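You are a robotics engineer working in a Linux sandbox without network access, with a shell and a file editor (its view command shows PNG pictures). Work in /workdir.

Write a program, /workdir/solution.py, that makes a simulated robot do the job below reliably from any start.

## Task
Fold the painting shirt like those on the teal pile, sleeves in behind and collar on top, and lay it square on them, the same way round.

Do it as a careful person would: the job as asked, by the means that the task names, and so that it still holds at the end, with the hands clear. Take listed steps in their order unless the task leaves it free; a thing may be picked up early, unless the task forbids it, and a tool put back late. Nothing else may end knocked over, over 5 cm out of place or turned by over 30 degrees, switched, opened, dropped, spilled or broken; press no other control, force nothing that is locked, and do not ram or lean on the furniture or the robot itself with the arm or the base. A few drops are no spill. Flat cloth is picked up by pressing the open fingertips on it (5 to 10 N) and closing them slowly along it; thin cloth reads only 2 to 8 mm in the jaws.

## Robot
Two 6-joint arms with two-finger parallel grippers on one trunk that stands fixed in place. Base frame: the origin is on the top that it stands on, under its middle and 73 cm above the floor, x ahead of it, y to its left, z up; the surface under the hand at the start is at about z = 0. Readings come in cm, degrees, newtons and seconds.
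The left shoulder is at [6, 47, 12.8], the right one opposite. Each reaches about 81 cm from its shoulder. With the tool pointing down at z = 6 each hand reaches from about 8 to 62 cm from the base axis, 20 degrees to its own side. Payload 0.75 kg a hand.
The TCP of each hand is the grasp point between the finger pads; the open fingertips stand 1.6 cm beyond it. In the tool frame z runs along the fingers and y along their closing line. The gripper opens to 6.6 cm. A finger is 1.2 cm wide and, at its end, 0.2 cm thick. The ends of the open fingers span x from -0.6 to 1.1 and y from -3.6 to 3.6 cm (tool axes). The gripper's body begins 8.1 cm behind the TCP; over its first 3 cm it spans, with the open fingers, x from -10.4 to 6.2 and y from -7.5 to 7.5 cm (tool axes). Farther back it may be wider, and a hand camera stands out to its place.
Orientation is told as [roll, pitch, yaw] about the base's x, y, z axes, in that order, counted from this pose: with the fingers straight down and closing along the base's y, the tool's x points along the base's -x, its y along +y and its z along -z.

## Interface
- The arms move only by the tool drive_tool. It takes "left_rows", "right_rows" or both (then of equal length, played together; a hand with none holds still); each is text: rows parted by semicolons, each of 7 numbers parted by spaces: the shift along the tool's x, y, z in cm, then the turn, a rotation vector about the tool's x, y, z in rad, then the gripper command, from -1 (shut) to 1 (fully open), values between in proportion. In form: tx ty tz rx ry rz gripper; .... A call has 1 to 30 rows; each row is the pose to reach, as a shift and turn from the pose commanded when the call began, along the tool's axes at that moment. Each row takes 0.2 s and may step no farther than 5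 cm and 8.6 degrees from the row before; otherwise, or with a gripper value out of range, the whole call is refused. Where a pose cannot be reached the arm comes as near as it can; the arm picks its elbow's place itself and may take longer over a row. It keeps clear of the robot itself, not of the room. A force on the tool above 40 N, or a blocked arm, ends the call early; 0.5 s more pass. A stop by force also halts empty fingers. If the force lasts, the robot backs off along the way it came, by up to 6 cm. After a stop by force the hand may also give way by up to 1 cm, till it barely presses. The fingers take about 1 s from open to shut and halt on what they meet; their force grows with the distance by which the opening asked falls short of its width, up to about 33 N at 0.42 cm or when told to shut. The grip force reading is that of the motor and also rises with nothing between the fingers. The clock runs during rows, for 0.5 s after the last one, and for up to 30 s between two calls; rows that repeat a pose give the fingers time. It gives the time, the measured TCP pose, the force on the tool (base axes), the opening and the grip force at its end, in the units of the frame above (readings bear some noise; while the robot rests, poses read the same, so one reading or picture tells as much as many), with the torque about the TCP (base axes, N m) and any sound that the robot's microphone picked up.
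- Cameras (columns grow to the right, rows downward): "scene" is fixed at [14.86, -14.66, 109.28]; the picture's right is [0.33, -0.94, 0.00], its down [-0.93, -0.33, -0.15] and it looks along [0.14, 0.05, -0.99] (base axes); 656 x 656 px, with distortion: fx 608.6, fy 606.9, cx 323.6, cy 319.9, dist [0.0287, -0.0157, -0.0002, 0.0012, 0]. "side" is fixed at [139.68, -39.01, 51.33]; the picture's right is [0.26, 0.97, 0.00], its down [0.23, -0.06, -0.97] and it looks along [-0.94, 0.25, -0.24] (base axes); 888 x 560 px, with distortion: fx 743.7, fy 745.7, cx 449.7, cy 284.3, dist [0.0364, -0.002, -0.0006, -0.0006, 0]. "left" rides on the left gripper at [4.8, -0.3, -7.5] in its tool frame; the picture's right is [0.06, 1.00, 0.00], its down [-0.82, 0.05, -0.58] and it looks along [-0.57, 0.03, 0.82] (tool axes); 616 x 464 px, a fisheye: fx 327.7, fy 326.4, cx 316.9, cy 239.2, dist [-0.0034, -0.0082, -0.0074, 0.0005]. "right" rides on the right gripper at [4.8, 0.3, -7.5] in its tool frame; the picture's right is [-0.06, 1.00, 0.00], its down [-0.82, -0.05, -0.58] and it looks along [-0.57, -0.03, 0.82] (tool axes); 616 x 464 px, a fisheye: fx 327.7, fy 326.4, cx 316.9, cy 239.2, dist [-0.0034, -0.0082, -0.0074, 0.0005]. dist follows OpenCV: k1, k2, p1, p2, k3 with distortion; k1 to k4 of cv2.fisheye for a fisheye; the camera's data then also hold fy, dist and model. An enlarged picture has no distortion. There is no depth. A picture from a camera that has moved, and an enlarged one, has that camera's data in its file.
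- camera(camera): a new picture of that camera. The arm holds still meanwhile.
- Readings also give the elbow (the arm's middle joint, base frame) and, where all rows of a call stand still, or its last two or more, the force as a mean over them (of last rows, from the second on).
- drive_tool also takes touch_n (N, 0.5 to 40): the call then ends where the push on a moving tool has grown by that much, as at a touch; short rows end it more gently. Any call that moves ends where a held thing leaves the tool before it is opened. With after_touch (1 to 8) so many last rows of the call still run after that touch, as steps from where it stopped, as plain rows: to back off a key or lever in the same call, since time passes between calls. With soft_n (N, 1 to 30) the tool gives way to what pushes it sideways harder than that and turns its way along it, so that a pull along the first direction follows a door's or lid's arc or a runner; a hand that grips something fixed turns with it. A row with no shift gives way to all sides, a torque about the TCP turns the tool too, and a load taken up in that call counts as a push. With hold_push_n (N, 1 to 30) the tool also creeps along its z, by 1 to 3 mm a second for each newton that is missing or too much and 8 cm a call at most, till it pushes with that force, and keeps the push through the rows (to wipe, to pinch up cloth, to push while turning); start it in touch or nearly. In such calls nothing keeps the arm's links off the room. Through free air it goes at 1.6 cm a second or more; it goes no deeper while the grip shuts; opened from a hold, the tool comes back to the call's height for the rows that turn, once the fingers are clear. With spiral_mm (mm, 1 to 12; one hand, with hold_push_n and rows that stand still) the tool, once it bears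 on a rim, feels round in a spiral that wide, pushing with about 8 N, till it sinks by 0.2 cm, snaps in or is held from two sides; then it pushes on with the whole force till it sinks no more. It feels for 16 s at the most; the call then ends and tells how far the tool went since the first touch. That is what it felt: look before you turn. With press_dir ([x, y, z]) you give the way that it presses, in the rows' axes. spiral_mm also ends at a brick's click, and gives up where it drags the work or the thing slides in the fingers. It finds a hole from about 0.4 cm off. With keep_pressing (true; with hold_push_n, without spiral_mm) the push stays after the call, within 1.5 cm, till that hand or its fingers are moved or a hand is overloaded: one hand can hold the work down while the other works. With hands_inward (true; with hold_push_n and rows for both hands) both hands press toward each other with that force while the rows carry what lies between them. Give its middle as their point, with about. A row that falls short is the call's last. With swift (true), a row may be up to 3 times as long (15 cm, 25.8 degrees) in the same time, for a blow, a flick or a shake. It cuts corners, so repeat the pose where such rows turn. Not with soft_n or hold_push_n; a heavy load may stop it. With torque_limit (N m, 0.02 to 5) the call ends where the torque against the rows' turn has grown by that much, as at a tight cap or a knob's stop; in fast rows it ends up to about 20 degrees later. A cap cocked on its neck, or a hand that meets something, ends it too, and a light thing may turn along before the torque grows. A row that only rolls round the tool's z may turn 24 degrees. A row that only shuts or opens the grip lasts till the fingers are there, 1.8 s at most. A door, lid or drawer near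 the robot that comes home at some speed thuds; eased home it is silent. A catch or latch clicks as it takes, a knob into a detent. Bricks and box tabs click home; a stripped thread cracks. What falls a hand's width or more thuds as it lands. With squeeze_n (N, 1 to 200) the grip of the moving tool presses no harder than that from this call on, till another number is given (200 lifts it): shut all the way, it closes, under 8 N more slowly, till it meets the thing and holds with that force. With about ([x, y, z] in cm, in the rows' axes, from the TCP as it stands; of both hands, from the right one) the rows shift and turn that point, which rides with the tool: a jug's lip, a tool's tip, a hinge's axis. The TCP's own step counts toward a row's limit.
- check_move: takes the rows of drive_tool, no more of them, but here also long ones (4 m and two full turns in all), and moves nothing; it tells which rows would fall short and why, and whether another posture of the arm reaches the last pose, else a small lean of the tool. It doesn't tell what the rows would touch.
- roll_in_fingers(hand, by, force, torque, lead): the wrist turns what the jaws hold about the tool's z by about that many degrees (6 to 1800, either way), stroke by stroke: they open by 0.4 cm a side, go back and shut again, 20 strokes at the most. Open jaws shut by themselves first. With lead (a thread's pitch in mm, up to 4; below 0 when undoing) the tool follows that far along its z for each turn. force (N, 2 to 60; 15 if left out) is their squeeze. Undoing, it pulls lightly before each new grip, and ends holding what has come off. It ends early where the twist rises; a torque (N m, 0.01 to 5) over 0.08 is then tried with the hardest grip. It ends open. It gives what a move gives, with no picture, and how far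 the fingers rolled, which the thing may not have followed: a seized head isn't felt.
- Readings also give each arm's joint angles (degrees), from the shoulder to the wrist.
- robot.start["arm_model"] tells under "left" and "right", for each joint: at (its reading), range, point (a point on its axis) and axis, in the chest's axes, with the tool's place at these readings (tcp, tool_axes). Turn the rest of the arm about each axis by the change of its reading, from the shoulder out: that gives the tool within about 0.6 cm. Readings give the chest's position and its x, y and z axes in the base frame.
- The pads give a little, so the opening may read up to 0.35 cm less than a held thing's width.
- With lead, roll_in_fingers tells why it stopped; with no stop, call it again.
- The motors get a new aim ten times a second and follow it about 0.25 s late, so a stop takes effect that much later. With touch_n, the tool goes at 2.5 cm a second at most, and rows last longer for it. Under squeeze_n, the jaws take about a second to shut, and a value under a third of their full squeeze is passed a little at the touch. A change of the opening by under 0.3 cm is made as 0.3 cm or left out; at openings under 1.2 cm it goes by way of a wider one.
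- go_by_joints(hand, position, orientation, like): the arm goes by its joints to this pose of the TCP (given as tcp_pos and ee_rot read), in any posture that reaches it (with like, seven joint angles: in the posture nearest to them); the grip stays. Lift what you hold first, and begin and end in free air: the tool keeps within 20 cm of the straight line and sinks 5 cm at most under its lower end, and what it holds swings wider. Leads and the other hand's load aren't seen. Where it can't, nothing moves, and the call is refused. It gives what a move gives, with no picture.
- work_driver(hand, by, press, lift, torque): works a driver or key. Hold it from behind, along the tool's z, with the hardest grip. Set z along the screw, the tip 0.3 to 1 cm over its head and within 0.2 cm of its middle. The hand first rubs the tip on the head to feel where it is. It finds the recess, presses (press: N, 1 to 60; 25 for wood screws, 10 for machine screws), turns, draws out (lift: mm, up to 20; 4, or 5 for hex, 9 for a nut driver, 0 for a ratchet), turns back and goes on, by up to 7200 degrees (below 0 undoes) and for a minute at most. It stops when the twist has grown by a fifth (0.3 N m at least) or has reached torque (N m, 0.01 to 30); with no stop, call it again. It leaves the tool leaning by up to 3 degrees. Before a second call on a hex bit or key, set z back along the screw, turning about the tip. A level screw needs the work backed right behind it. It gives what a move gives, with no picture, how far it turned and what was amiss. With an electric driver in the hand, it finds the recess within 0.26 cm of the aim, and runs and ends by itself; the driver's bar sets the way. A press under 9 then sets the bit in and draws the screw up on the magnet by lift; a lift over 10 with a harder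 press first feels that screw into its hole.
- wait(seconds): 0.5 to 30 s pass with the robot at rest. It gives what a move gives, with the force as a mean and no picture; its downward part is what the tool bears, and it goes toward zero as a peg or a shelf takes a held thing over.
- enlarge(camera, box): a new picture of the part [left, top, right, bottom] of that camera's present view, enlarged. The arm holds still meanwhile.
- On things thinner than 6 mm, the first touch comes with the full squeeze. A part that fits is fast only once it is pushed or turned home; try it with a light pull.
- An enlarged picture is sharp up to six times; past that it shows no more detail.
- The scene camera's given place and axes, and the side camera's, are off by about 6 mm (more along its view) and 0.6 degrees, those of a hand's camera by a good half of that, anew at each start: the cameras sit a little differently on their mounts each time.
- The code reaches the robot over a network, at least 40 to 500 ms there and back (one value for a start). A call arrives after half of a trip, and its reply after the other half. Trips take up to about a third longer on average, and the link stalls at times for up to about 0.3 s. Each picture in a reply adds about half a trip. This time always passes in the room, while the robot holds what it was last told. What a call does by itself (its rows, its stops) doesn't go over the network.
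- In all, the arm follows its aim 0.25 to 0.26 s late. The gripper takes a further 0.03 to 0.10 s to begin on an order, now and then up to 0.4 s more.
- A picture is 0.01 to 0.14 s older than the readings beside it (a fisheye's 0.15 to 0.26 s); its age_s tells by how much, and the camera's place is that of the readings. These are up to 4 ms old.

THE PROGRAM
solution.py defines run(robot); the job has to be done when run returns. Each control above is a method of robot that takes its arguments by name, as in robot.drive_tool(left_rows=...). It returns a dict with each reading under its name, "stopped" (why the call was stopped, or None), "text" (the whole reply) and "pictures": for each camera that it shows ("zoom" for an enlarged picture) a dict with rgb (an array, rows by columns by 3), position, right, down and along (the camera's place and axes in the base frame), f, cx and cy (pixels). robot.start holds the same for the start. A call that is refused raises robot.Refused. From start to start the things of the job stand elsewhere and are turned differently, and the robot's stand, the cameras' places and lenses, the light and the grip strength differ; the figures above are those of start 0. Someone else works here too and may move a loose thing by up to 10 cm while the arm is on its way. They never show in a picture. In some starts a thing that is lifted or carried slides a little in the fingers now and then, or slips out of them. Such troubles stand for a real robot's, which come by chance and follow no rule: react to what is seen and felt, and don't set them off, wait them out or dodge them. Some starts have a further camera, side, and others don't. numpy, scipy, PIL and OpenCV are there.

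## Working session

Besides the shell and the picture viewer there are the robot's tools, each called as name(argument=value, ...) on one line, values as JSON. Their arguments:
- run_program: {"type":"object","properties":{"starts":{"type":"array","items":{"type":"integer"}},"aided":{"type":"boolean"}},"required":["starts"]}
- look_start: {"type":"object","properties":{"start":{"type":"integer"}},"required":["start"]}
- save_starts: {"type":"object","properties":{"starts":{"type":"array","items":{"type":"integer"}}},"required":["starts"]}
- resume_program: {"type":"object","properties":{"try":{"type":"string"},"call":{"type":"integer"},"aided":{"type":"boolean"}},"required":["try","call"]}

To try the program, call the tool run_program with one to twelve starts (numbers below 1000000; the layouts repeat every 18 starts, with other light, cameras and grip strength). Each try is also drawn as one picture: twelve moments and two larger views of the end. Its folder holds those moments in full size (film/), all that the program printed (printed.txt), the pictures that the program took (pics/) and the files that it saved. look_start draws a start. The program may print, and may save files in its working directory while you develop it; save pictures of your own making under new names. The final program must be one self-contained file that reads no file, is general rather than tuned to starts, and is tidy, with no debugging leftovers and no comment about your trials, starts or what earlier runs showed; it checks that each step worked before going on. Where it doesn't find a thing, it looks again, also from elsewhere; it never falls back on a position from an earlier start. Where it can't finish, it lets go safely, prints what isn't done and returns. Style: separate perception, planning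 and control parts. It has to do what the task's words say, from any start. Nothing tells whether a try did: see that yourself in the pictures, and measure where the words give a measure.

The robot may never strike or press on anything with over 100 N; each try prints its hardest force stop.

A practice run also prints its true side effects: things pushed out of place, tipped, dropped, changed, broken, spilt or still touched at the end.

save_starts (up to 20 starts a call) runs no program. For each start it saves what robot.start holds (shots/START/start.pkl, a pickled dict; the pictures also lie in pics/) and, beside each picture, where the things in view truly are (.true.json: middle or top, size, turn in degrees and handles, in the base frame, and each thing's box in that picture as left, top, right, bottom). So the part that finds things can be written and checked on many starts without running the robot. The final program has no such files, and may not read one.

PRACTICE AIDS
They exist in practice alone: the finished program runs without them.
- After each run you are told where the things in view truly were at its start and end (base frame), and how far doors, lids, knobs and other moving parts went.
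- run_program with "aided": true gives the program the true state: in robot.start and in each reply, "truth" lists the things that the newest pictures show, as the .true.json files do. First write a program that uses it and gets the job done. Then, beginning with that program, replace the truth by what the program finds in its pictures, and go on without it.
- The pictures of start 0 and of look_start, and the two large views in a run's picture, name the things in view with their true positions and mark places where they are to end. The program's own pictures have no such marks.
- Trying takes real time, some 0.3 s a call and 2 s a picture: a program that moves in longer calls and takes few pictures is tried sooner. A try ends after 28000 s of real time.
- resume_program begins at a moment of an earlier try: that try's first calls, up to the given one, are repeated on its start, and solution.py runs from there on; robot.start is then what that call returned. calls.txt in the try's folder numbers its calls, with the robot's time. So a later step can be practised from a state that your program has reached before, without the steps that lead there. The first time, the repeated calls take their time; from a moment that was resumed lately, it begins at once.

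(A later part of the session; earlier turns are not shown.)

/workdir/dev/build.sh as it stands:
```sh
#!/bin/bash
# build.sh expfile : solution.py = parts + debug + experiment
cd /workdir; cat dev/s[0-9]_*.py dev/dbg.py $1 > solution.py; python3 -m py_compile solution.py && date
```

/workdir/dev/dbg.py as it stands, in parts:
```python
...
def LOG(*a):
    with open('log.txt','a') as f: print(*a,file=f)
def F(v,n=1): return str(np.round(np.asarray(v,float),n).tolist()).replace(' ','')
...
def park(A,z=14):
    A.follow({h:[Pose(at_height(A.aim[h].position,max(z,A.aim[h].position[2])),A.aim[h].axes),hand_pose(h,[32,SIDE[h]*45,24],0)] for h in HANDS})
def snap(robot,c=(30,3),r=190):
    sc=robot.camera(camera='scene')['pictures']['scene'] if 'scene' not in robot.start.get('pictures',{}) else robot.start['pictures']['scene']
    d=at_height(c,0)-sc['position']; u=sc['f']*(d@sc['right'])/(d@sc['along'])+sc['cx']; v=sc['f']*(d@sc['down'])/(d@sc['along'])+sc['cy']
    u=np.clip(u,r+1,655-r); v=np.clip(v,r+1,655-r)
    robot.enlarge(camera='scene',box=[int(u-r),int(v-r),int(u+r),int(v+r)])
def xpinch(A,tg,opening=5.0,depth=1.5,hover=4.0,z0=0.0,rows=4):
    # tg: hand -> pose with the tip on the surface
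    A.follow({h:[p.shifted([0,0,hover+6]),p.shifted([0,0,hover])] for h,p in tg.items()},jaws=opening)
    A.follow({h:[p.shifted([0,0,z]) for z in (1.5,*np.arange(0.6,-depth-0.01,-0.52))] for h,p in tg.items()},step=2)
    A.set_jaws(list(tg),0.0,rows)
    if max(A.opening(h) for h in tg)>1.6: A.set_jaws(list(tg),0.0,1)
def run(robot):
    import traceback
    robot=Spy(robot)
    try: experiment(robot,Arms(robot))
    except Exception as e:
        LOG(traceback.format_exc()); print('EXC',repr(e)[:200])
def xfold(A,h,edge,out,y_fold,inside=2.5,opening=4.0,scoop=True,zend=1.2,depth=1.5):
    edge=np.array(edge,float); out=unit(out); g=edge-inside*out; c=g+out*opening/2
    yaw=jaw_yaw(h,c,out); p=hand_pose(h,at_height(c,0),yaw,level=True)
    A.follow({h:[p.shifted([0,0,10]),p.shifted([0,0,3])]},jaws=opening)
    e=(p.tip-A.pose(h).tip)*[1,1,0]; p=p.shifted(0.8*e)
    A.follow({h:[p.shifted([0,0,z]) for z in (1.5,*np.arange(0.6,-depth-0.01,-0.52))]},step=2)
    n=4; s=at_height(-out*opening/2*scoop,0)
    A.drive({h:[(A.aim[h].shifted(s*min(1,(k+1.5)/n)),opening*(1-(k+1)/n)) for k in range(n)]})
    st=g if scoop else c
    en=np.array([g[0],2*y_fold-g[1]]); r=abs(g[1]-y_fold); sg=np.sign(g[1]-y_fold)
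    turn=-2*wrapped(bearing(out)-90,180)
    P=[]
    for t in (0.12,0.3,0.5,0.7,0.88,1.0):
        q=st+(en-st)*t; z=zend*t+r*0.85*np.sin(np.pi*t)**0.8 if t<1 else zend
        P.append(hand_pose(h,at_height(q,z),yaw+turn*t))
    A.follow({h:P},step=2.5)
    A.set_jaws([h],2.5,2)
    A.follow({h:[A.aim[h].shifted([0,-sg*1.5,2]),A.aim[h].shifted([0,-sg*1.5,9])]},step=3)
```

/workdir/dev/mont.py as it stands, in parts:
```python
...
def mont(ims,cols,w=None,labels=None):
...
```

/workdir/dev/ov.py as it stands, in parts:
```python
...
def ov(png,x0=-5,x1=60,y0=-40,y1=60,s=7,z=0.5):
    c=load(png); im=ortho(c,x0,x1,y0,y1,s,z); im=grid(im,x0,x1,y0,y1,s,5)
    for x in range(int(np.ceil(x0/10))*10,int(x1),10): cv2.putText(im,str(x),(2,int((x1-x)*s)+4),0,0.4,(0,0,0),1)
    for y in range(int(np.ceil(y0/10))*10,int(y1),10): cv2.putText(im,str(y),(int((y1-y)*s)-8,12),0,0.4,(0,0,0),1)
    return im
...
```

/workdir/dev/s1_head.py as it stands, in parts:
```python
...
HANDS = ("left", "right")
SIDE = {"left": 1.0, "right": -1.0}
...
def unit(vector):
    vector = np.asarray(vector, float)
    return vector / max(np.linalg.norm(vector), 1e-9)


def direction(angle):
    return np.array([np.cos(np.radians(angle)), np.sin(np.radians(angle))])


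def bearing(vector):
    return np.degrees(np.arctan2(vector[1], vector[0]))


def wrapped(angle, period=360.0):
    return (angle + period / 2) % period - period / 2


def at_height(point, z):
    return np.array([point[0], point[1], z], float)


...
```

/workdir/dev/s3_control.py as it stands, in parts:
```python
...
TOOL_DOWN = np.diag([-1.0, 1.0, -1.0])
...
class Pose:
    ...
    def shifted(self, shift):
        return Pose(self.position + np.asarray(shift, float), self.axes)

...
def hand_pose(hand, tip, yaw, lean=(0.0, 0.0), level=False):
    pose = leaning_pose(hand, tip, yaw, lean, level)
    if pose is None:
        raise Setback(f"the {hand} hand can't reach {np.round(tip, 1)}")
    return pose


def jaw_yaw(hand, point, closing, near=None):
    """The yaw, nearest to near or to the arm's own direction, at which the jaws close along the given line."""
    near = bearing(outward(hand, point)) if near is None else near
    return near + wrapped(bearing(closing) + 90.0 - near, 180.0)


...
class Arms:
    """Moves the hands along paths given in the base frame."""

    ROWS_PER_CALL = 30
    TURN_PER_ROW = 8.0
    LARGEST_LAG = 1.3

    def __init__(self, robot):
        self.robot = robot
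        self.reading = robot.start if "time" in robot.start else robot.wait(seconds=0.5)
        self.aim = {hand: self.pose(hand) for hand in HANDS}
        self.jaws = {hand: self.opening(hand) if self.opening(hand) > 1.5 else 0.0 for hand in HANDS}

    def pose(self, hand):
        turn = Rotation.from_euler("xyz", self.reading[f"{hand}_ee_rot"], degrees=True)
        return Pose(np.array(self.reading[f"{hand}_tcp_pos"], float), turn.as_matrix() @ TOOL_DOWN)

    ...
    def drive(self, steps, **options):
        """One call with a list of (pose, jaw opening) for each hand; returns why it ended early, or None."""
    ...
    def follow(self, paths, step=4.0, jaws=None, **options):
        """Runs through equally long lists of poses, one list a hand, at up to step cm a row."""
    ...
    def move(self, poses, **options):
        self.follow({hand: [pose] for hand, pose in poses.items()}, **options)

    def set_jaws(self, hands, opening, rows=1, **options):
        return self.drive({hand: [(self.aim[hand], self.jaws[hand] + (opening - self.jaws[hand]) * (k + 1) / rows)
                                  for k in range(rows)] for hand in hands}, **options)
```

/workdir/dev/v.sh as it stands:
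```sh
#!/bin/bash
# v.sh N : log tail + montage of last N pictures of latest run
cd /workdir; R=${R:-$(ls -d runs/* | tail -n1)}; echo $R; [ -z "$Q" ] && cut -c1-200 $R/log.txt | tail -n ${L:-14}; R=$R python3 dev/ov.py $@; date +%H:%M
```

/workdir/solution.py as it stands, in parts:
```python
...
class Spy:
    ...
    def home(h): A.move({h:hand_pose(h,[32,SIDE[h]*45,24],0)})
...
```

View /workdir/dev/m1.png

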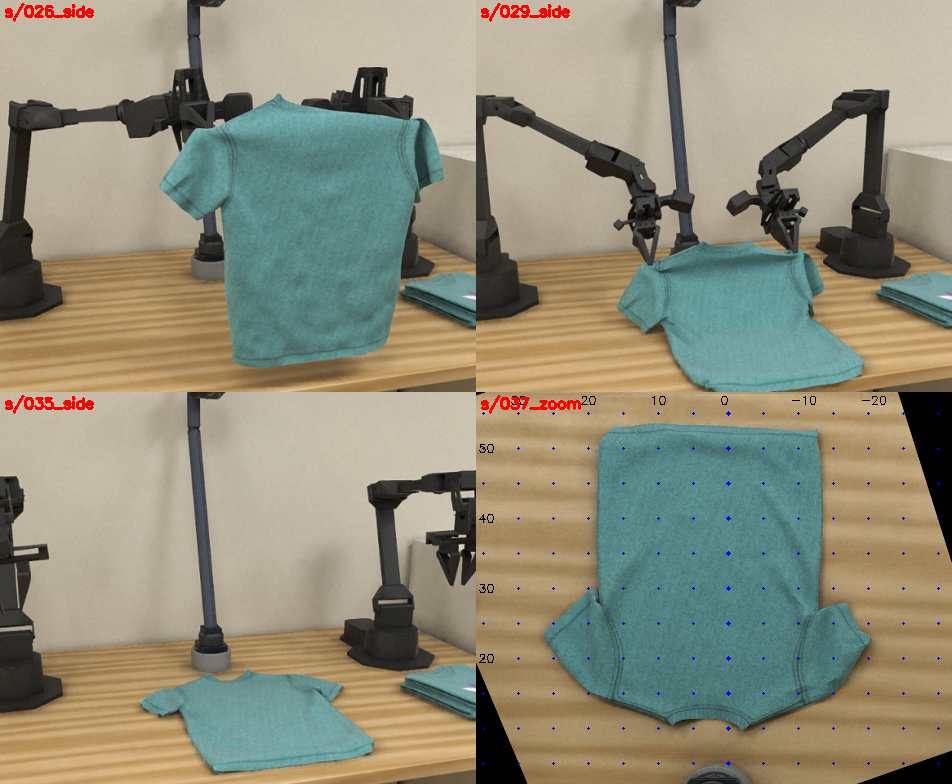

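```bash
cd /workdir
sed -i 's#R=$R python3 dev/ov.py $@;#R=$R python3 dev/ov.py $@ 2>/dev/null || python3 -c "import cv2,numpy;cv2.imwrite(\\"dev/m1.png\\",numpy.zeros((8,8),\\"u1\\"))";#' dev/v.sh
cat > dev/exp.py <<'E'
def experiment(robot,A):
    h='left'
    def T(): LOG([l for l in A.reading['text'].split('\n') if not l.startswith(('left_','right_','chest','time'))],list(A.reading)[-6:])
    for q in ([20,28],[36,22],[48,20]):
        p=hand_pose(h,at_height(q,0),-40)
        A.follow({h:[p.shifted([0,0,10]),p.shifted([0,0,1.0])]},jaws=4,step=3)
        A.drive({h:[(A.aim[h],4)]*3},hold_push_n=6); T()
        A.drive({h:[(A.aim[h],4-k) for k in range(1,5)]},hold_push_n=6); T()
        A.drive({h:[(A.aim[h],0)]*2}); T()
        A.follow({h:[A.aim[h].shifted([0,0,5])]})
        A.follow({h:[A.aim[h].shifted([0,0,-2])]})
        A.reading=robot.go_by_joints(hand=h,position=list(A.aim[h].position),orientation=list(Rotation.from_matrix(A.aim[h].axes@TOOL_DOWN).as_euler('xyz',degrees=True))); T(); LOG(A.reading['time'],F(A.pose(h).position-A.aim[h].position))
E
dev/build.sh dev/exp.py
```

```text
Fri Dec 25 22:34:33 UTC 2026
```

resume_program(try="015_start0", call=23)

```text
start 0: the program ran to its end; ended at 82 s after 21 calls; force stops 0; side effects: none; picture: runs/018_start0/film.png
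truly, at the start (base frame, cm): teal painting shirt middle [31.2, 23.9, 3.2], its own corners (two of the hem, then the upper outer ends) [[23.6, 21.7, 0.1], [30.5, 24.1, 0.1], [38.2, 15.3, 0.1], [24.2, 30.2, 0.1]], the middle of its top edge [39.9, 23.5, 0.5], 20% lying open; folded teal shirt middle [34.0, 47.7, 3.1], turned 104.0 degrees; folded teal shirt middle [33.0, 46.5, 1.0], turned 101.0 degrees
truly, at the end (base frame, cm): teal painting shirt middle [30.2, 1.3, 0.5], its own corners (two of the hem, then the upper outer ends) [[50.2, 14.5, 0.2], [52.0, -13.3, 0.2], [21.6, -19.6, 1.2], [21.9, 24.1, 0.4]], the middle of its top edge [11.3, 1.3, 0.2], 94% lying open; folded teal shirt middle [33.0, 46.5, 1.0], turned 101.0 degrees; folded teal shirt middle [34.0, 47.7, 3.1], turned 104.0 degrees
```

```bash
cd /workdir && cut -c1-330 $(ls -d runs/* | tail -n1)/log.txt | sed "s/\['left_c.*//"
```

```text
  drive t51.4 r6 n12  l tip[20.6,28.2,1.5] err[0.6,0.2,0.5] F[0.0,-1.0,3.0] o3.96 
  drive t52.9 r8 n3 6 l tip[20.6,28.1,0.9] err[0.6,0.1,-0.1] F[-0.0,-1.0,4.0] o3.96 
["left joints allow a turn about the tool's z of: [190.0, -160.0]"] ['right_joint angles', 'right_elbow', "left joints allow a turn about the tool's z of", 'chest position', 'chest axes', 'pictures']
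  drive t55.7 r9 n4 6 l tip[20.7,28.2,0.2] err[0.6,0.1,-0.8] F[1.0,-0.0,4.0] o0.00 
["left joints allow a turn about the tool's z of: [190.0, -160.0]"] ['right_joint angles', 'right_elbow', "left joints allow a turn about the tool's z of", 'chest position', 'chest axes', 'pictures']
  drive t56.9 r10 n2  l tip[20.7,28.2,0.1] err[0.6,0.2,-0.9] F[0.0,-0.0,8.0] o0.00 
["left joints allow a turn about the tool's z of: [190.0, -160.0]"] ['right_joint angles', 'right_elbow', "left joints allow a turn about the tool's z of", 'chest position', 'chest axes', 'pictures']
  drive t58.1 r11 n2  l tip[20.4,28.7,4.1] err[0.4,0.6,-1.9] F[1.0,-0.0,-6.0] o0.00 
  drive t59.2 r12 n1  l tip[20.6,28.2,3.2] err[0.6,0.2,-0.8] F[1.0,-0.0,4.0] o0.00 
[] ['right_finger_force', 'right_joint angles', 'right_elbow', 'chest position', 'chest axes', 'pictures']
60.2 [-0.2,0.5,-0.8]
  drive t63.0 r13 n10  l tip[35.9,22.0,1.0] err[-0.1,0.0,0.0] F[-0.0,-1.0,3.0] o4.00 
  drive t64.4 r14 n3 6 l tip[35.9,22.1,0.2] err[-0.1,0.1,-0.8] F[-1.0,1.0,13.0] o4.00 
["left joints allow a turn about the tool's z of: [170.0, -170.0]"] ['right_joint angles', 'right_elbow', "left joints allow a turn about the tool's z of", 'chest position', 'chest axes', 'pictures']
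  drive t66.8 r16 n4 6 l tip[35.9,21.9,0.1] err[-0.1,-0.1,-0.9] F[-0.0,-2.0,14.0] o0.00 
["left joints allow a turn about the tool's z of: [170.0, -170.0]"] ['right_joint angles', 'right_elbow', "left joints allow a turn about the tool's z of", 'chest position', 'chest axes', 'pictures']
  drive t68.1 r16 n2  l tip[35.9,21.9,0.1] err[-0.1,-0.1,-0.9] F[-2.0,-1.0,15.0] o0.00 
["left joints allow a turn about the tool's z of: [170.0, -170.0]"] ['right_joint angles', 'right_elbow', "left joints allow a turn about the tool's z of", 'chest position', 'chest axes', 'pictures']
  drive t69.3 r17 n2  l tip[35.4,22.4,3.2] err[-0.5,0.4,-2.8] F[-0.0,0.0,-5.0] o0.00 
  drive t70.4 r18 n1  l tip[35.9,22.1,2.8] err[-0.1,0.1,-1.2] F[1.0,-1.0,4.0] o0.00 
[] ['right_finger_force', 'right_joint angles', 'right_elbow', 'chest position', 'chest axes', 'pictures']
71.4 [-0.4,0.3,-1.1]
  drive t73.8 r19 n8  l tip[47.8,19.9,0.9] err[-0.2,-0.1,-0.1] F[1.0,-2.0,3.0] o4.00 
  drive t75.2 r20 n3 6 l tip[47.8,19.9,0.2] err[-0.2,-0.1,-0.8] F[1.0,-1.0,10.0] o4.00 
["left joints allow a turn about the tool's z of: [160.0, -180.0]"] ['right_joint angles', 'right_elbow', "left joints allow a turn about the tool's z of", 'chest position', 'chest axes', 'pictures']
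  drive t77.7 r21 n4 6 l tip[47.2,19.1,0.1] err[-0.8,-0.9,-0.9] F[-5.0,-4.0,10.0] o0.00 
["left joints allow a turn about the tool's z of: [160.0, -180.0]"] ['right_joint angles', 'right_elbow', "left joints allow a turn about the tool's z of", 'chest position', 'chest axes', 'pictures']
  drive t79.0 r22 n2  l tip[47.2,19.1,0.1] err[-0.8,-0.9,-0.9] F[-4.0,-5.0,9.0] o0.00 
["left joints allow a turn about the tool's z of: [160.0, -180.0]"] ['right_joint angles', 'right_elbow', "left joints allow a turn about the tool's z of", 'chest position', 'chest axes', 'pictures']
  drive t80.3 r23 n2  l tip[47.3,20.3,2.5] err[-0.6,0.3,-3.5] F[1.0,-0.0,-4.0] o0.00 
  drive t81.3 r24 n1  l tip[47.6,20.1,2.1] err[-0.4,0.1,-1.9] F[5.0,-5.0,2.0] o0.00 
[] ['right_finger_force', 'right_joint angles', 'right_elbow', 'chest position', 'chest axes', 'pictures']
82.3 [-0.5,0.2,-1.9]
```

```bash
cd /workdir
cat >> dev/s3_control.py <<'E'
    def settle(self, poses):
        """Takes out what the soft joints leave of the way, sideways; returns the poses to ask for."""
        return {hand: pose.shifted(0.8 * (pose.position - self.pose(hand).position) * [1, 1, 0])
                for hand, pose in poses.items()}

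    def pinch(self, poses, opening, pinned=None, push=6.0):
        """Presses the open fingertips on the cloth at the poses and shuts them along it.

        pinned gives, for a hand, the way from the middle of the jaws to a finger that is to stay where it is.
        """
        self.follow({hand: [pose.shifted([0, 0, 9.0]), pose.shifted([0, 0, 3.0])] for hand, pose in poses.items()},
                    jaws=opening)
        self.move({hand: pose.shifted([0, 0, 1.0]) for hand, pose in self.settle(poses).items()}, step=1.5)
        self.set_jaws(poses, opening, 5, hold_push_n=push)
        steps = {}
        for hand in poses:
            slide = at_height(pinned[hand], 0) * opening / 2 if pinned else np.zeros(3)
            steps[hand] = [(self.aim[hand].shifted(slide * share), opening * (1 - share))
                           for share in (0.25, 0.5, 0.75, 1.0)]
        interrupted = self.drive(steps, hold_push_n=push)
        if interrupted:
            self.set_jaws(poses, 0.0, 2)
            return
        for hand in poses:
            sunk = self.pose(hand).position[2] - self.PRESS_DEPTH - self.aim[hand].position[2]
            self.aim[hand] = self.aim[hand].shifted([0, 0, sunk])

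    def go(self, hand, pose):
        """Goes by the joints through free air, which also makes the commanded pose a known one again."""
        turn = Rotation.from_matrix(pose.axes @ TOOL_DOWN).as_euler("xyz", degrees=True)
        self.reading = self.robot.go_by_joints(hand=hand, position=pose.position.tolist(), orientation=turn.tolist())
        self.aim[hand] = self.pose(hand) if self.reading["stopped"] else pose

E
python3 - <<'E'
import re
s=open('/workdir/dev/s3_control.py').read()
s=s.replace("    LARGEST_LAG = 1.3\n","    PRESS_DEPTH = 0.6\n").replace("for hand in hands}, **options)\n\n\n    def settle","for hand in hands}, **options)\n\n    def settle")
open('/workdir/dev/s3_control.py','w').write(s)
s=open('/workdir/dev/dbg.py').read()
a=s.index('def xpinch'); b=s.index('def run(')
s=s[:a]+s[b:]
a=s.index("    A.follow({h:[p.shifted([0,0,10]),p.shifted([0,0,3])]},jaws=opening)"); b=s.index("    st=g if scoop")
s=s[:a]+"    A.pinch({h:p},opening,{h:-out} if scoop else None)\n"+s[b:]
s+='''def home(A,h): A.go(h,hand_pose(h,[32,SIDE[h]*45,24],0))
'''
open('/workdir/dev/dbg.py','w').write(s)
E
cat > dev/exp.py <<'E'
def experiment(robot,A):
    xfold(A,'left',(24.8,22.2),(1,1),10.3); home(A,'left'); snap(robot)
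    xfold(A,'left',(49.5,16.5),(0,1),10.3); home(A,'left'); snap(robot)
    xfold(A,'right',(24.2,-20.7),(.58,-.81),-8.7,scoop=False); home(A,'right'); snap(robot)
    xfold(A,'right',(50,-15.0),(0,-1),-8.7,scoop=False); home(A,'right'); snap(robot)
E
dev/build.sh dev/exp.py
```

```text
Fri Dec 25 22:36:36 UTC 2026
```

resume_program(try="015_start0", call=23)

```text
start 0: the program ran to its end; ended at 129 s after 40 calls; force stops 0; side effects: none; picture: runs/019_start0/film.png
truly, at the start (base frame, cm): teal painting shirt middle [31.2, 23.9, 3.2], its own corners (two of the hem, then the upper outer ends) [[23.6, 21.7, 0.1], [30.5, 24.1, 0.1], [38.2, 15.3, 0.1], [24.2, 30.2, 0.1]], the middle of its top edge [39.9, 23.5, 0.5], 20% lying open; folded teal shirt middle [34.0, 47.7, 3.1], turned 104.0 degrees; folded teal shirt middle [33.0, 46.5, 1.0], turned 101.0 degrees
truly, at the end (base frame, cm): teal painting shirt middle [30.6, 1.4, 0.9], its own corners (two of the hem, then the upper outer ends) [[51.1, 7.4, 2.1], [50.4, -5.1, 2.2], [22.6, 2.3, 2.4], [23.0, -1.3, 1.4]], the middle of its top edge [11.4, 0.9, 0.2], 57% lying open; folded teal shirt middle [34.0, 47.7, 3.1], turned 104.0 degrees; folded teal shirt middle [33.0, 46.5, 1.0], turned 101.0 degrees
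```

```bash
cd /workdir && L=60 dev/v.sh 4 | grep -v pic | cut -c1-110 | head -n 16
```

```text
runs/019_start0
  drive t51.0 r6 n10  l tip[25.1,22.1,3.5] err[0.7,0.3,0.5] F[1.0,-1.0,3.0] o3.96 
  drive t52.3 r7 n2  l tip[24.6,21.9,1.4] err[0.7,0.3,0.4] F[0.0,-0.0,4.0] o3.96 
  drive t54.2 r11 n5 6.0 l tip[24.6,21.8,0.4] err[0.7,0.1,-0.6] F[-0.0,1.0,15.0] o3.96 
  drive t55.8 r17 n4 6.0 l tip[23.2,20.7,0.4] err[0.7,0.5,-0.6] F[-2.0,7.0,6.0] o0.22 
  drive t59.8 r28 n16  l tip[23.9,0.9,1.3] err[0.8,0.7,0.1] F[-4.0,10.0,1.0] o0.22 
  drive t61.4 r33 n2  l tip[23.9,0.8,1.3] err[0.8,0.6,0.1] F[-2.0,7.0,1.0] o2.52 
  drive t63.0 r37 n4  l tip[23.8,-0.8,8.1] err[0.8,0.5,-2.1] F[0.0,1.0,-4.0] o2.52 
  drive t69.7 r44 n12  l tip[49.4,16.2,2.8] err[-0.1,0.2,-0.2] F[2.0,-0.0,3.0] o4.02 
  drive t70.9 r46 n2  l tip[49.6,16.1,0.8] err[0.0,0.2,-0.2] F[2.0,-1.0,4.0] o4.02 
  drive t72.7 r51 n5 6.0 l tip[49.7,16.0,0.5] err[0.1,0.2,-0.5] F[4.0,-4.0,13.0] o3.98 
  drive t74.2 r56 n4 6.0 l tip[49.7,14.3,0.5] err[0.1,0.5,-0.5] F[-10.0,10.0,5.0] o0.28 
  drive t76.2 r66 n6  l tip[49.2,7.2,1.1] err[-0.2,0.5,-0.1] F[-10.0,10.0,0.0] o0.28 
  drive t77.8 r74 n2  l tip[49.3,7.0,1.0] err[-0.2,0.4,-0.2] F[-3.0,3.0,1.0] o2.46 
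  drive t79.6 r80 n4  l tip[49.5,5.3,9.9] err[0.0,0.2,-0.3] F[-3.0,4.0,1.0] o2.46 
  drive t86.0 r85 n10  r tip[24.9,-20.5,3.5] err[0.9,-0.2,0.5] F[1.0,1.0,4.0] o4.00 
```

View /workdir/dev/m1.png

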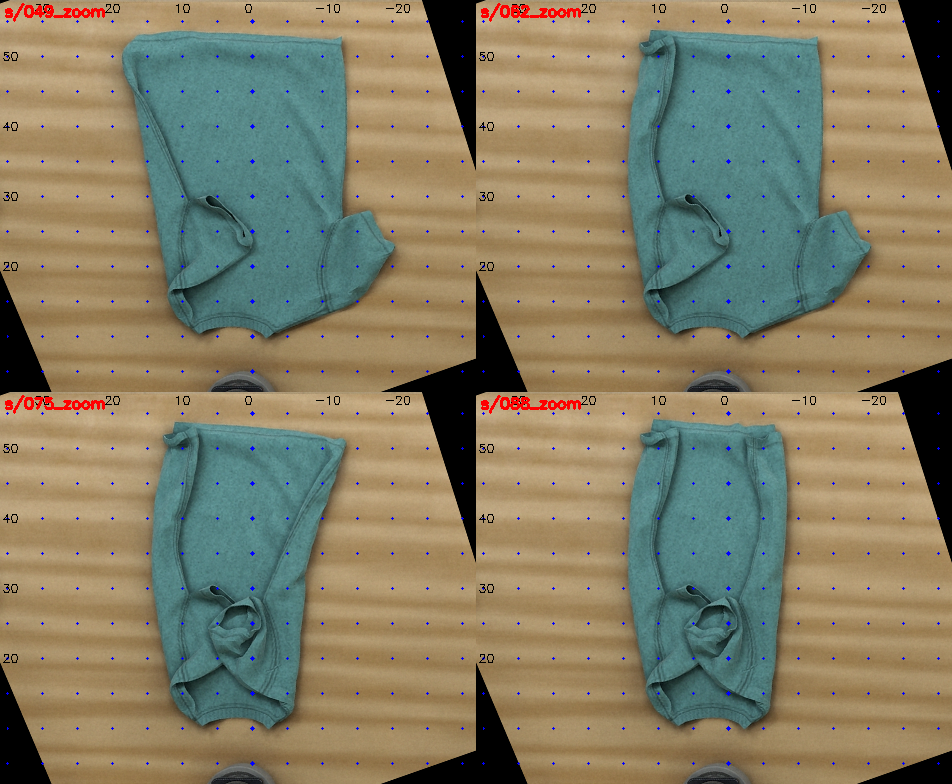

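```bash
cd /workdir; tail -n 3 runs/019_start0/calls.txt; cat > dev/exp.py <<'E'
def experiment(robot,A):
    def both(x,z,lean=0,w=6.8): return {h:hand_pose(h,[x,SIDE[h]*w+0.3,z],-90*SIDE[h],[lean,-30*SIDE[h]]) for h in HANDS}
    def path(P): 
        ps=[both(*p) for p in P]; return {h:[p[h] for p in ps] for h in HANDS}
    A.move(both(50,14,0,12))
    A.pinch(both(52.3,0),4.5,{h:[-1,0] for h in HANDS})
    A.follow(path([(49,4),(42,11),(33,15)]),step=3)
    robot.camera(camera='side')
    A.follow(path([(24,11),(17.5,5),(15,2.5)]),step=3)
    A.set_jaws(HANDS,2.5,2)
    A.follow(path([(11.5,2.3,-10),(11.5,10,-10,9)]),step=2)
    park(A); robot.camera(camera='side'); snap(robot)
E
dev/build.sh dev/exp.py
```

```text
61 127.8 s go_by_joints
62 128.1 s camera
63 128.6 s enlarge
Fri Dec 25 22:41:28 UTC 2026
```

resume_program(try="019_start0", call=61)

```text
start 0: the program ran to its end; ended at 161 s after 14 calls; force stops 0; side effects: none; picture: runs/020_start0/film.png
truly, at the start (base frame, cm): teal painting shirt middle [31.2, 23.9, 3.2], its own corners (two of the hem, then the upper outer ends) [[23.6, 21.7, 0.1], [30.5, 24.1, 0.1], [38.2, 15.3, 0.1], [24.2, 30.2, 0.1]], the middle of its top edge [39.9, 23.5, 0.5], 20% lying open; folded teal shirt middle [34.0, 47.7, 3.1], turned 104.0 degrees; folded teal shirt middle [33.0, 46.5, 1.0], turned 101.0 degrees
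truly, at the end (base frame, cm): teal painting shirt middle [20.3, 2.3, 1.4], its own corners (two of the hem, then the upper outer ends) [[11.4, 8.0, 2.6], [13.2, -3.9, 1.1], [18.4, 3.1, 1.8], [20.1, -0.4, 1.4]], the middle of its top edge [8.6, 1.0, 0.2], 30% lying open; folded teal shirt middle [34.0, 47.7, 3.1], turned 104.0 degrees; folded teal shirt middle [33.0, 46.5, 1.0], turned 101.0 degrees
```

```bash
cd /workdir && L=60 dev/v.sh 3 | grep -v pic | cut -c1-170 | head -n 16
```

```text
runs/020_start0
  drive t131.1 r177 n12  l tip[50.0,12.6,14.1] err[0.0,0.3,0.1] F[-10.0,5.0,-3.0] o2.46 r tip[49.9,-12.3,14.4] err[-0.1,-0.5,0.4] F[-12.0,-6.0,-4.0] o2.54 
  drive t132.7 r178 n4  l tip[52.6,7.3,3.4] err[0.3,0.2,0.4] F[1.0,-1.0,3.0] o4.46 r tip[52.5,-6.9,3.9] err[0.1,-0.4,0.9] F[2.0,2.0,3.0] o4.54 
  drive t133.9 r182 n2  l tip[52.4,7.2,1.5] err[0.3,0.2,0.5] F[3.0,-1.0,4.0] o4.48 r tip[52.5,-6.6,2.0] err[0.3,-0.4,1.0] F[2.0,2.0,3.0] o4.54 
  drive t135.8 r187 n5 6.0 l tip[52.5,7.0,1.4] err[0.4,0.1,0.4] F[-8.0,8.0,8.0] o4.48 r tip[52.2,-6.0,0.3] err[-0.0,0.2,-0.7] F[-10.0,-9.0,4.0] o4.54 
  drive t137.4 r194 n4 6.0 l tip[50.7,6.8,1.3] err[0.8,-0.2,0.3] F[12.0,-6.0,9.0] o0.56 r tip[50.6,-5.7,0.2] err[0.7,0.5,-0.8] F[13.0,7.0,6.0] o0.40 
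  drive t140.3 r203 n10  l tip[33.2,6.9,13.3] err[0.2,-0.2,-1.6] F[7.0,-6.0,0.0] o0.30 r tip[33.0,-5.9,13.8] err[-0.0,0.6,-1.2] F[8.0,8.0,0.0] o0.18 
  drive t143.4 r215 n9  l tip[15.5,6.9,2.6] err[0.5,-0.2,0.1] F[1.0,-0.0,5.0] o0.30 r tip[15.4,-5.9,2.9] err[0.3,0.6,0.4] F[2.0,2.0,4.0] o0.18 
  drive t154.2 r253 n2  l tip[15.3,7.0,2.2] err[0.2,-0.1,-0.3] F[-1.0,2.0,1.0] o2.52 r tip[15.2,-6.1,2.6] err[0.2,0.4,0.1] F[-0.0,-2.0,3.0] o2.48 
  drive t156.4 r261 n7  l tip[11.5,9.4,8.4] err[-0.0,0.1,-1.6] F[-0.0,-1.0,-5.0] o2.52 r tip[11.3,-8.6,8.5] err[-0.2,0.1,-1.5] F[-0.0,0.0,-6.0] o2.48 
  drive t160.1 r264 n13  l tip[31.8,44.6,24.0] err[-0.2,-0.4,0.0] F[-5.0,-1.0,-4.0] o2.52 r tip[31.5,-44.3,24.3] err[-0.6,0.7,0.2] F[-6.0,-1.0,-5.0] o2.48 
22:46
```

View /workdir/dev/m1.png

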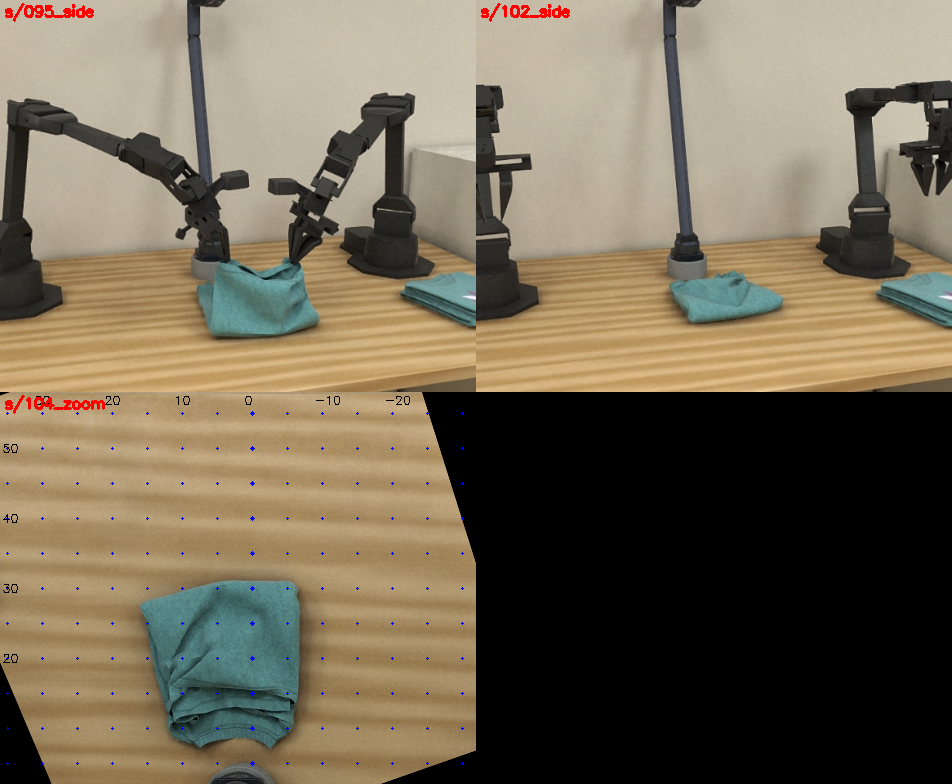

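```bash
cd /workdir; tail -n 4 runs/020_start0/calls.txt; cat > dev/exp.py <<'E'
def experiment(robot,A):
    h='left'
    def P(x,y,z,yaw,lean=(0,0)): return hand_pose(h,[x,y,z],yaw,lean)
    A.move({h:P(30,1.5,12,-90)})
    A.pinch({h:P(30.3,1.5,1,-90)},6.6,{h:[-1,0]})
    A.follow({h:[P(27,1.5,8,-90),P(22,3,18,-90),P(22,8,29,-80)]},step=2.5)
    robot.camera(camera='side')
    c=np.array([34,47.7]); d=direction(14)
    A.follow({h:[P(30,25,30,0),P(*(c-8*d),30,104)]},step=2.5)
    robot.camera(camera='side')
    A.follow({h:[P(*(c+s*d),z,104,-l*d) for s,z,l in ((-13,26,0),(-11,23.5,0),(-5,20,10),(3,13,30),(9,6,45))]},step=2)
    robot.camera(camera='side')
    A.set_jaws([h],3,2)
    A.follow({h:[A.aim[h].shifted(at_height(4*d,0.5)),A.aim[h].shifted(at_height(6*d,8))]},step=2)
    A.move({h:P(30,47,34,0)}); robot.camera(camera='left')
    A.move({h:P(25,15,25,-40)}); robot.camera(camera='side')
E
dev/build.sh dev/exp.py
```

```text
72 160.1 s drive_tool
73 160.3 s camera
74 160.8 s camera
75 161.2 s enlarge
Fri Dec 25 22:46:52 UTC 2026
```

resume_program(try="020_start0", call=72)

```text
start 0: the program ran to its end; ended at 189 s after 13 calls; force stops 0; side effects: none; picture: runs/021_start0/film.png
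truly, at the start (base frame, cm): teal painting shirt middle [31.2, 23.9, 3.2], its own corners (two of the hem, then the upper outer ends) [[23.6, 21.7, 0.1], [30.5, 24.1, 0.1], [38.2, 15.3, 0.1], [24.2, 30.2, 0.1]], the middle of its top edge [39.9, 23.5, 0.5], 20% lying open; folded teal shirt middle [34.0, 47.7, 3.1], turned 104.0 degrees; folded teal shirt middle [33.0, 46.5, 1.0], turned 101.0 degrees
truly, at the end (base frame, cm): teal painting shirt middle [32.9, 48.5, 6.4], its own corners (two of the hem, then the upper outer ends) [[25.3, 39.9, 5.6], [25.9, 56.3, 2.0], [30.9, 48.2, 5.1], [29.0, 50.3, 5.7]], the middle of its top edge [26.7, 48.2, 4.3], 27% lying open; folded teal shirt middle [34.0, 47.7, 3.1], turned 104.0 degrees; folded teal shirt middle [33.0, 46.5, 1.0], turned 101.0 degrees
EXC Setback('left hand out of reach, approached as far as the arm can: row 4 (row 4: joint 5 at its end (1 is at the shoulder); short by 1.1 cm and 0.0 degrees)')
```

```bash
cd /workdir && L=60 dev/v.sh 5 | grep -v pic | cut -c1-170 | head -n 16
```

```text
runs/021_start0
  drive t163.2 r92 n12  l tip[30.6,2.0,11.7] err[0.6,0.5,-0.3] F[-5.0,10.0,-4.0] o2.52 
  drive t164.6 r93 n3  l tip[30.7,1.7,4.1] err[0.4,0.2,0.1] F[0.0,-1.0,3.0] o6.56 
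  drive t165.8 r95 n2  l tip[30.6,1.6,2.0] err[0.7,0.3,-0.0] F[1.0,-1.0,3.0] o6.56 
  drive t167.7 r101 n5 6.0 l tip[30.6,1.6,0.7] err[0.7,0.3,-1.3] F[2.0,-1.0,8.0] o6.56 
  drive t169.8 r111 n4 6.0 l tip[27.8,1.5,0.6] err[1.2,0.2,-1.4] F[7.0,-11.0,9.0] o0.56 
  drive t173.5 r125 n14  l tip[22.5,7.4,27.7] err[0.6,-0.7,-1.3] F[1.0,-1.0,-4.0] o0.50 
  drive t179.3 r148 n23  l tip[26.9,45.7,30.5] err[0.7,-0.1,0.5] F[6.0,-0.0,3.0] o0.50 
  drive t184.8 r170 n21  l tip[42.8,49.9,6.7] err[0.0,0.0,0.7] F[-11.0,-0.0,0.0] o0.50 
  drive t187.6 r183 n2  l tip[42.8,49.9,6.8] err[0.1,0.0,0.8] F[-6.0,-0.0,-1.0] o3.00 
  drive t189.2 r188 n7  l tip[46.8,50.9,7.9] err[-1.7,-0.4,-6.1] F[-14.0,-3.0,-0.0] o3.00 left hand out of reach, approached as far as the arm can: row 4 (row 4: joint 5 
Traceback (most recent call last):
  File "solution.py", line 272, in run
    try: experiment(robot,Arms(robot))
         ~~~~~~~~~~^^^^^^^^^^^^^^^^^^^
  File "solution.py", line 303, in experiment
```

View /workdir/dev/m1.png

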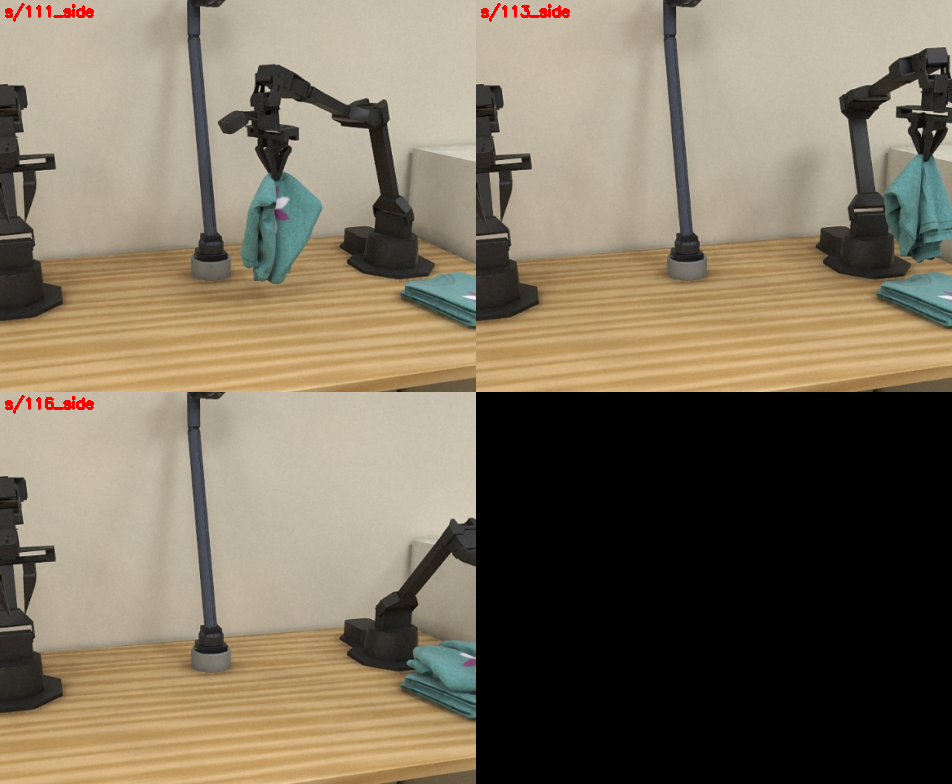

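```bash
cd /workdir && ls runs/021_start0/film; python3 - <<'E'
import cv2
im=cv2.imread('/workdir/runs/021_start0/film.png'); print(im.shape)
H=im.shape[0]; cv2.imwrite('/workdir/dev/m2.png',im[int(H*0.55):])
E
```

```text
00_125s.png
01_133s.png
02_133s.png
03_140s.png
04_154s.png
05_154s.png
06_163s.png
07_163s.png
08_173s.png
09_185s.png
10_185s.png
11_189s.png
(1000, 1280, 3)
```

View /workdir/dev/m2.png

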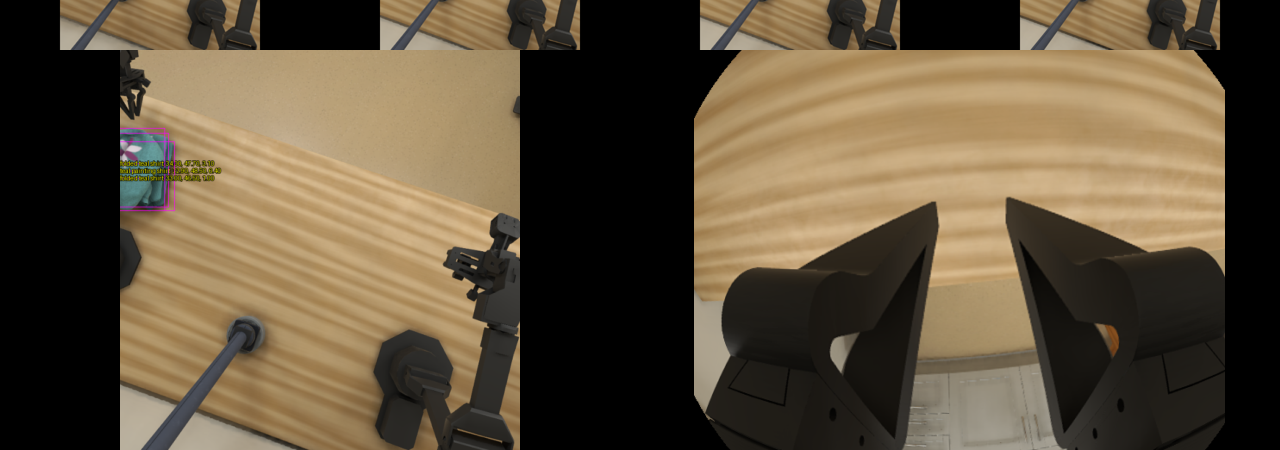

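```bash
cd /workdir; cat > dev/exp.py <<'E'
def experiment(robot,A):
    h='left'
    def P(q,z,yaw,lean=(0,0)): return hand_pose(h,at_height(q,z),yaw,lean)
    def piles(): 
        robot.camera(camera='scene'); LOG([(t['centre'],t['yaw']) for t in robot.truth if 'folded' in t['name']])
    c=np.array([33.5,47.1]); n=direction(103)
    A.follow({h:[P(c+14*n,14,-77),P(c+14*n,1.3,-77,-8*n)]},jaws=6.6)
    A.follow({h:[P(c+(10-19)*n,1.3,-77,-8*n)]},step=1.2)
    A.follow({h:[P(c+(13-19)*n,1.3,-77,-8*n),P(c+(13-19)*n,14,-77),P([25,60],20,0)]})
    piles(); robot.camera(camera='side')
E
dev/build.sh dev/exp.py
```

```text
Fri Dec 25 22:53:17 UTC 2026
```

resume_program(try="020_start0", call=72, aided=true)

```text
start 0: the program ran to its end; ended at 174 s after 5 calls; force stops 0; side effects: smock pile was pushed out of place; picture: runs/022_start0/film.png
truly, at the start (base frame, cm): teal painting shirt middle [31.2, 23.9, 3.2], its own corners (two of the hem, then the upper outer ends) [[23.6, 21.7, 0.1], [30.5, 24.1, 0.1], [38.2, 15.3, 0.1], [24.2, 30.2, 0.1]], the middle of its top edge [39.9, 23.5, 0.5], 20% lying open; folded teal shirt middle [34.0, 47.7, 3.1], turned 104.0 degrees; folded teal shirt middle [33.0, 46.5, 1.0], turned 101.0 degrees
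truly, at the end (base frame, cm): teal painting shirt middle [20.3, 2.3, 1.4], its own corners (two of the hem, then the upper outer ends) [[11.4, 8.0, 2.6], [13.2, -3.9, 1.1], [18.4, 3.1, 1.8], [20.1, -0.4, 1.4]], the middle of its top edge [8.6, 1.0, 0.2], 30% lying open; folded teal shirt middle [37.3, 29.1, 3.1], turned 102.0 degrees; folded teal shirt middle [36.3, 28.9, 1.0], turned 102.0 degrees; scented lotus leaflet middle [9.3, 94.8, 8.3], turned 90.0 degrees
```

```bash
cd /workdir && B='(2,58,-12,56,7)' L=60 dev/v.sh 2 | grep -v pic | cut -c1-170 | head -n 16
```

```text
runs/022_start0
  drive t163.6 r4 n14  l tip[30.7,60.7,1.9] err[0.3,-0.0,0.6] F[1.0,-0.0,3.0] o6.56 
  drive t168.5 r9 n20  l tip[35.4,38.8,1.4] err[-0.1,0.4,0.1] F[-6.0,2.0,2.0] o6.56 
  drive t172.5 r12 n15  l tip[25.0,60.0,19.5] err[0.1,0.1,-0.6] F[-0.0,0.0,-4.0] o6.56 
[([37.3, 29.1, 3.1], 102.0), ([36.3, 28.9, 1.0], 102.0)]
22:54
```

View /workdir/dev/m1.png

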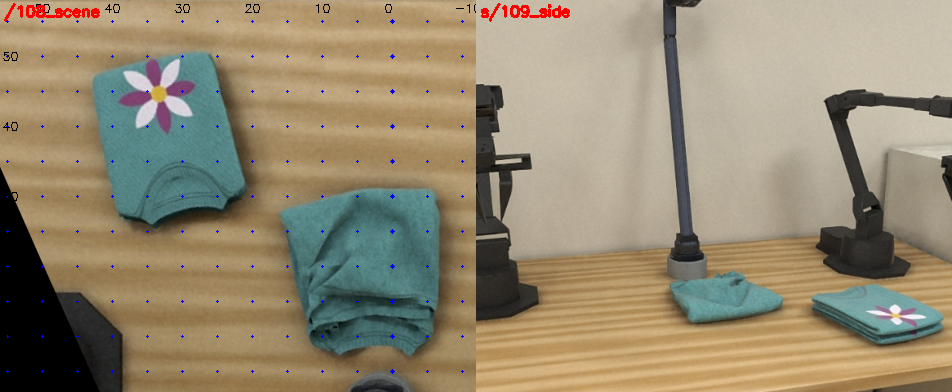

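```bash
cd /workdir
python3 - <<'E'
import sys; sys.path.insert(0,'dev')
from ov import *
cv2.imwrite('dev/m1.png',mont([ov('runs/019_start0/pics/088_zoom.png',8,56,-12,18,15),cv2.imread('runs/019_start0/film/'+sorted(__import__('os').listdir('runs/019_start0/film'))[5])],2))
E
ls runs/019_start0/film
```

```text
00_44s.png
01_60s.png
02_65s.png
03_71s.png
04_76s.png
05_83s.png
06_89s.png
07_101s.png
08_106s.png
09_120s.png
10_128s.png
11_129s.png
```

View /workdir/dev/m1.png

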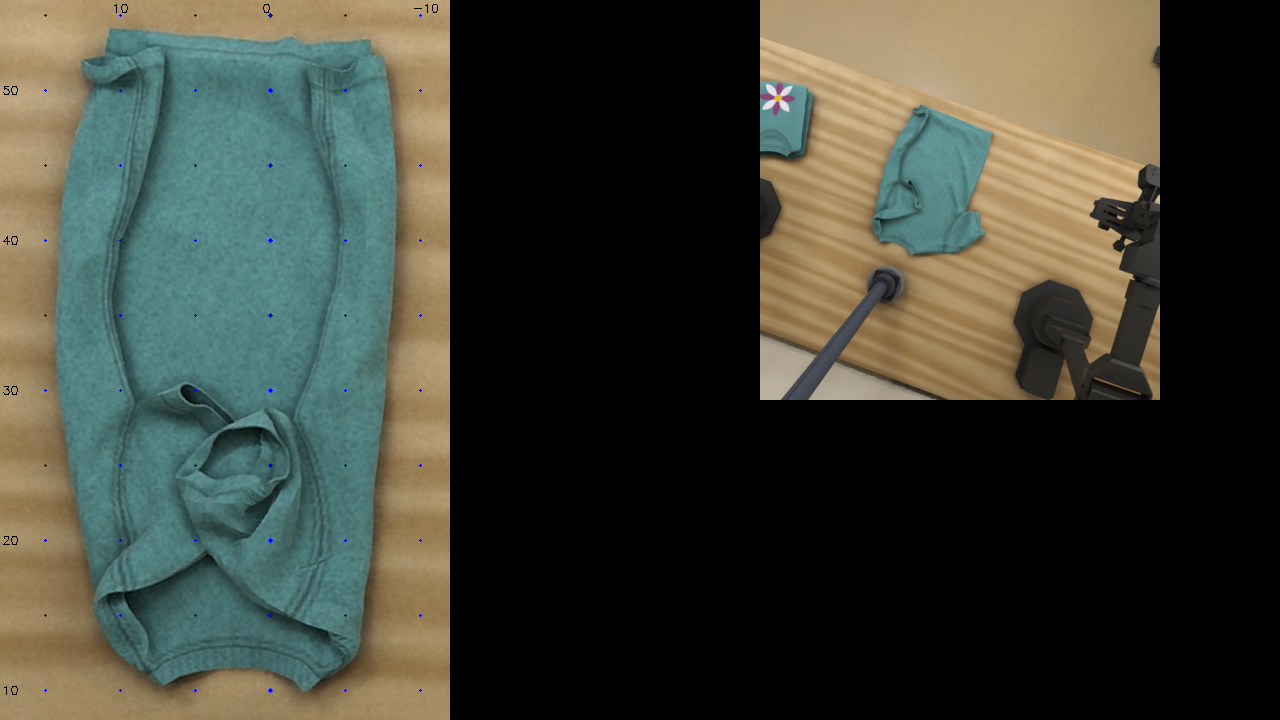

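```bash
cd /workdir && python3 - <<'E'
s=open('/workdir/dev/dbg.py').read()
a=s.index('def xfold'); b=s.index('def home(')
s=s[:a]+'''def xfold(A,h,edge,out,en,comb,inside=2.2,opening=3.6,zend=1.2,lean=25,stroke=4.5):
    edge=np.array(edge,float); out=unit(out); comb=unit(comb); en=np.array(en,float); g=edge-inside*out; c=g+out*opening/2
    yaw=jaw_yaw(h,c,out); p=hand_pose(h,at_height(c,0),yaw,level=True)
    A.pinch({h:p},opening,{h:-out})
    r=np.linalg.norm(en-g)/2; turn=wrapped(bearing(comb)-bearing(out),180)
    if abs(turn)>45: turn=SIDE[h]*(abs(wrapped(bearing(out)-90,180))+abs(wrapped(bearing(comb)-90,180)))
    P=[]
    for t in (0.12,0.3,0.5,0.7,0.88,1.0):
        q=g+(en-g)*t; z=zend*t+r*0.8*np.sin(np.pi*t)**0.8 if t<1 else zend
        P.append(hand_pose(h,at_height(q,z),yaw+turn*t,-comb*lean*t))
    A.follow({h:P},step=2.5)
    A.set_jaws([h],2.5,2)
    a=A.aim[h]
    A.follow({h:[a.shifted(at_height(comb*stroke,-0.2)),a.shifted(at_height(comb*stroke,9))]},step=2)
'''+s[b:]
open('/workdir/dev/dbg.py','w').write(s)
E
cat > dev/exp.py <<'E'
def experiment(robot,A):
    xfold(A,'left',(25.7,21.2),(1,1),(24,-2),(.57,-.82),lean=10); home(A,'left'); snap(robot)
    xfold(A,'right',(25.0,-20.1),(.58,-.81),(24,3.6),(.57,.82),zend=1.6,lean=10); home(A,'right'); snap(robot)
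    xfold(A,'left',(49,16.3),(0,1),(49.7,6.0),(0,-1),lean=0); home(A,'left')
    xfold(A,'right',(49.5,-14.9),(0,-1),(50.2,-4.5),(0,1),lean=0); home(A,'right'); snap(robot)
    robot.camera(camera='side')
E
dev/build.sh dev/exp.py
```

```text
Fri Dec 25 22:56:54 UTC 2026
```

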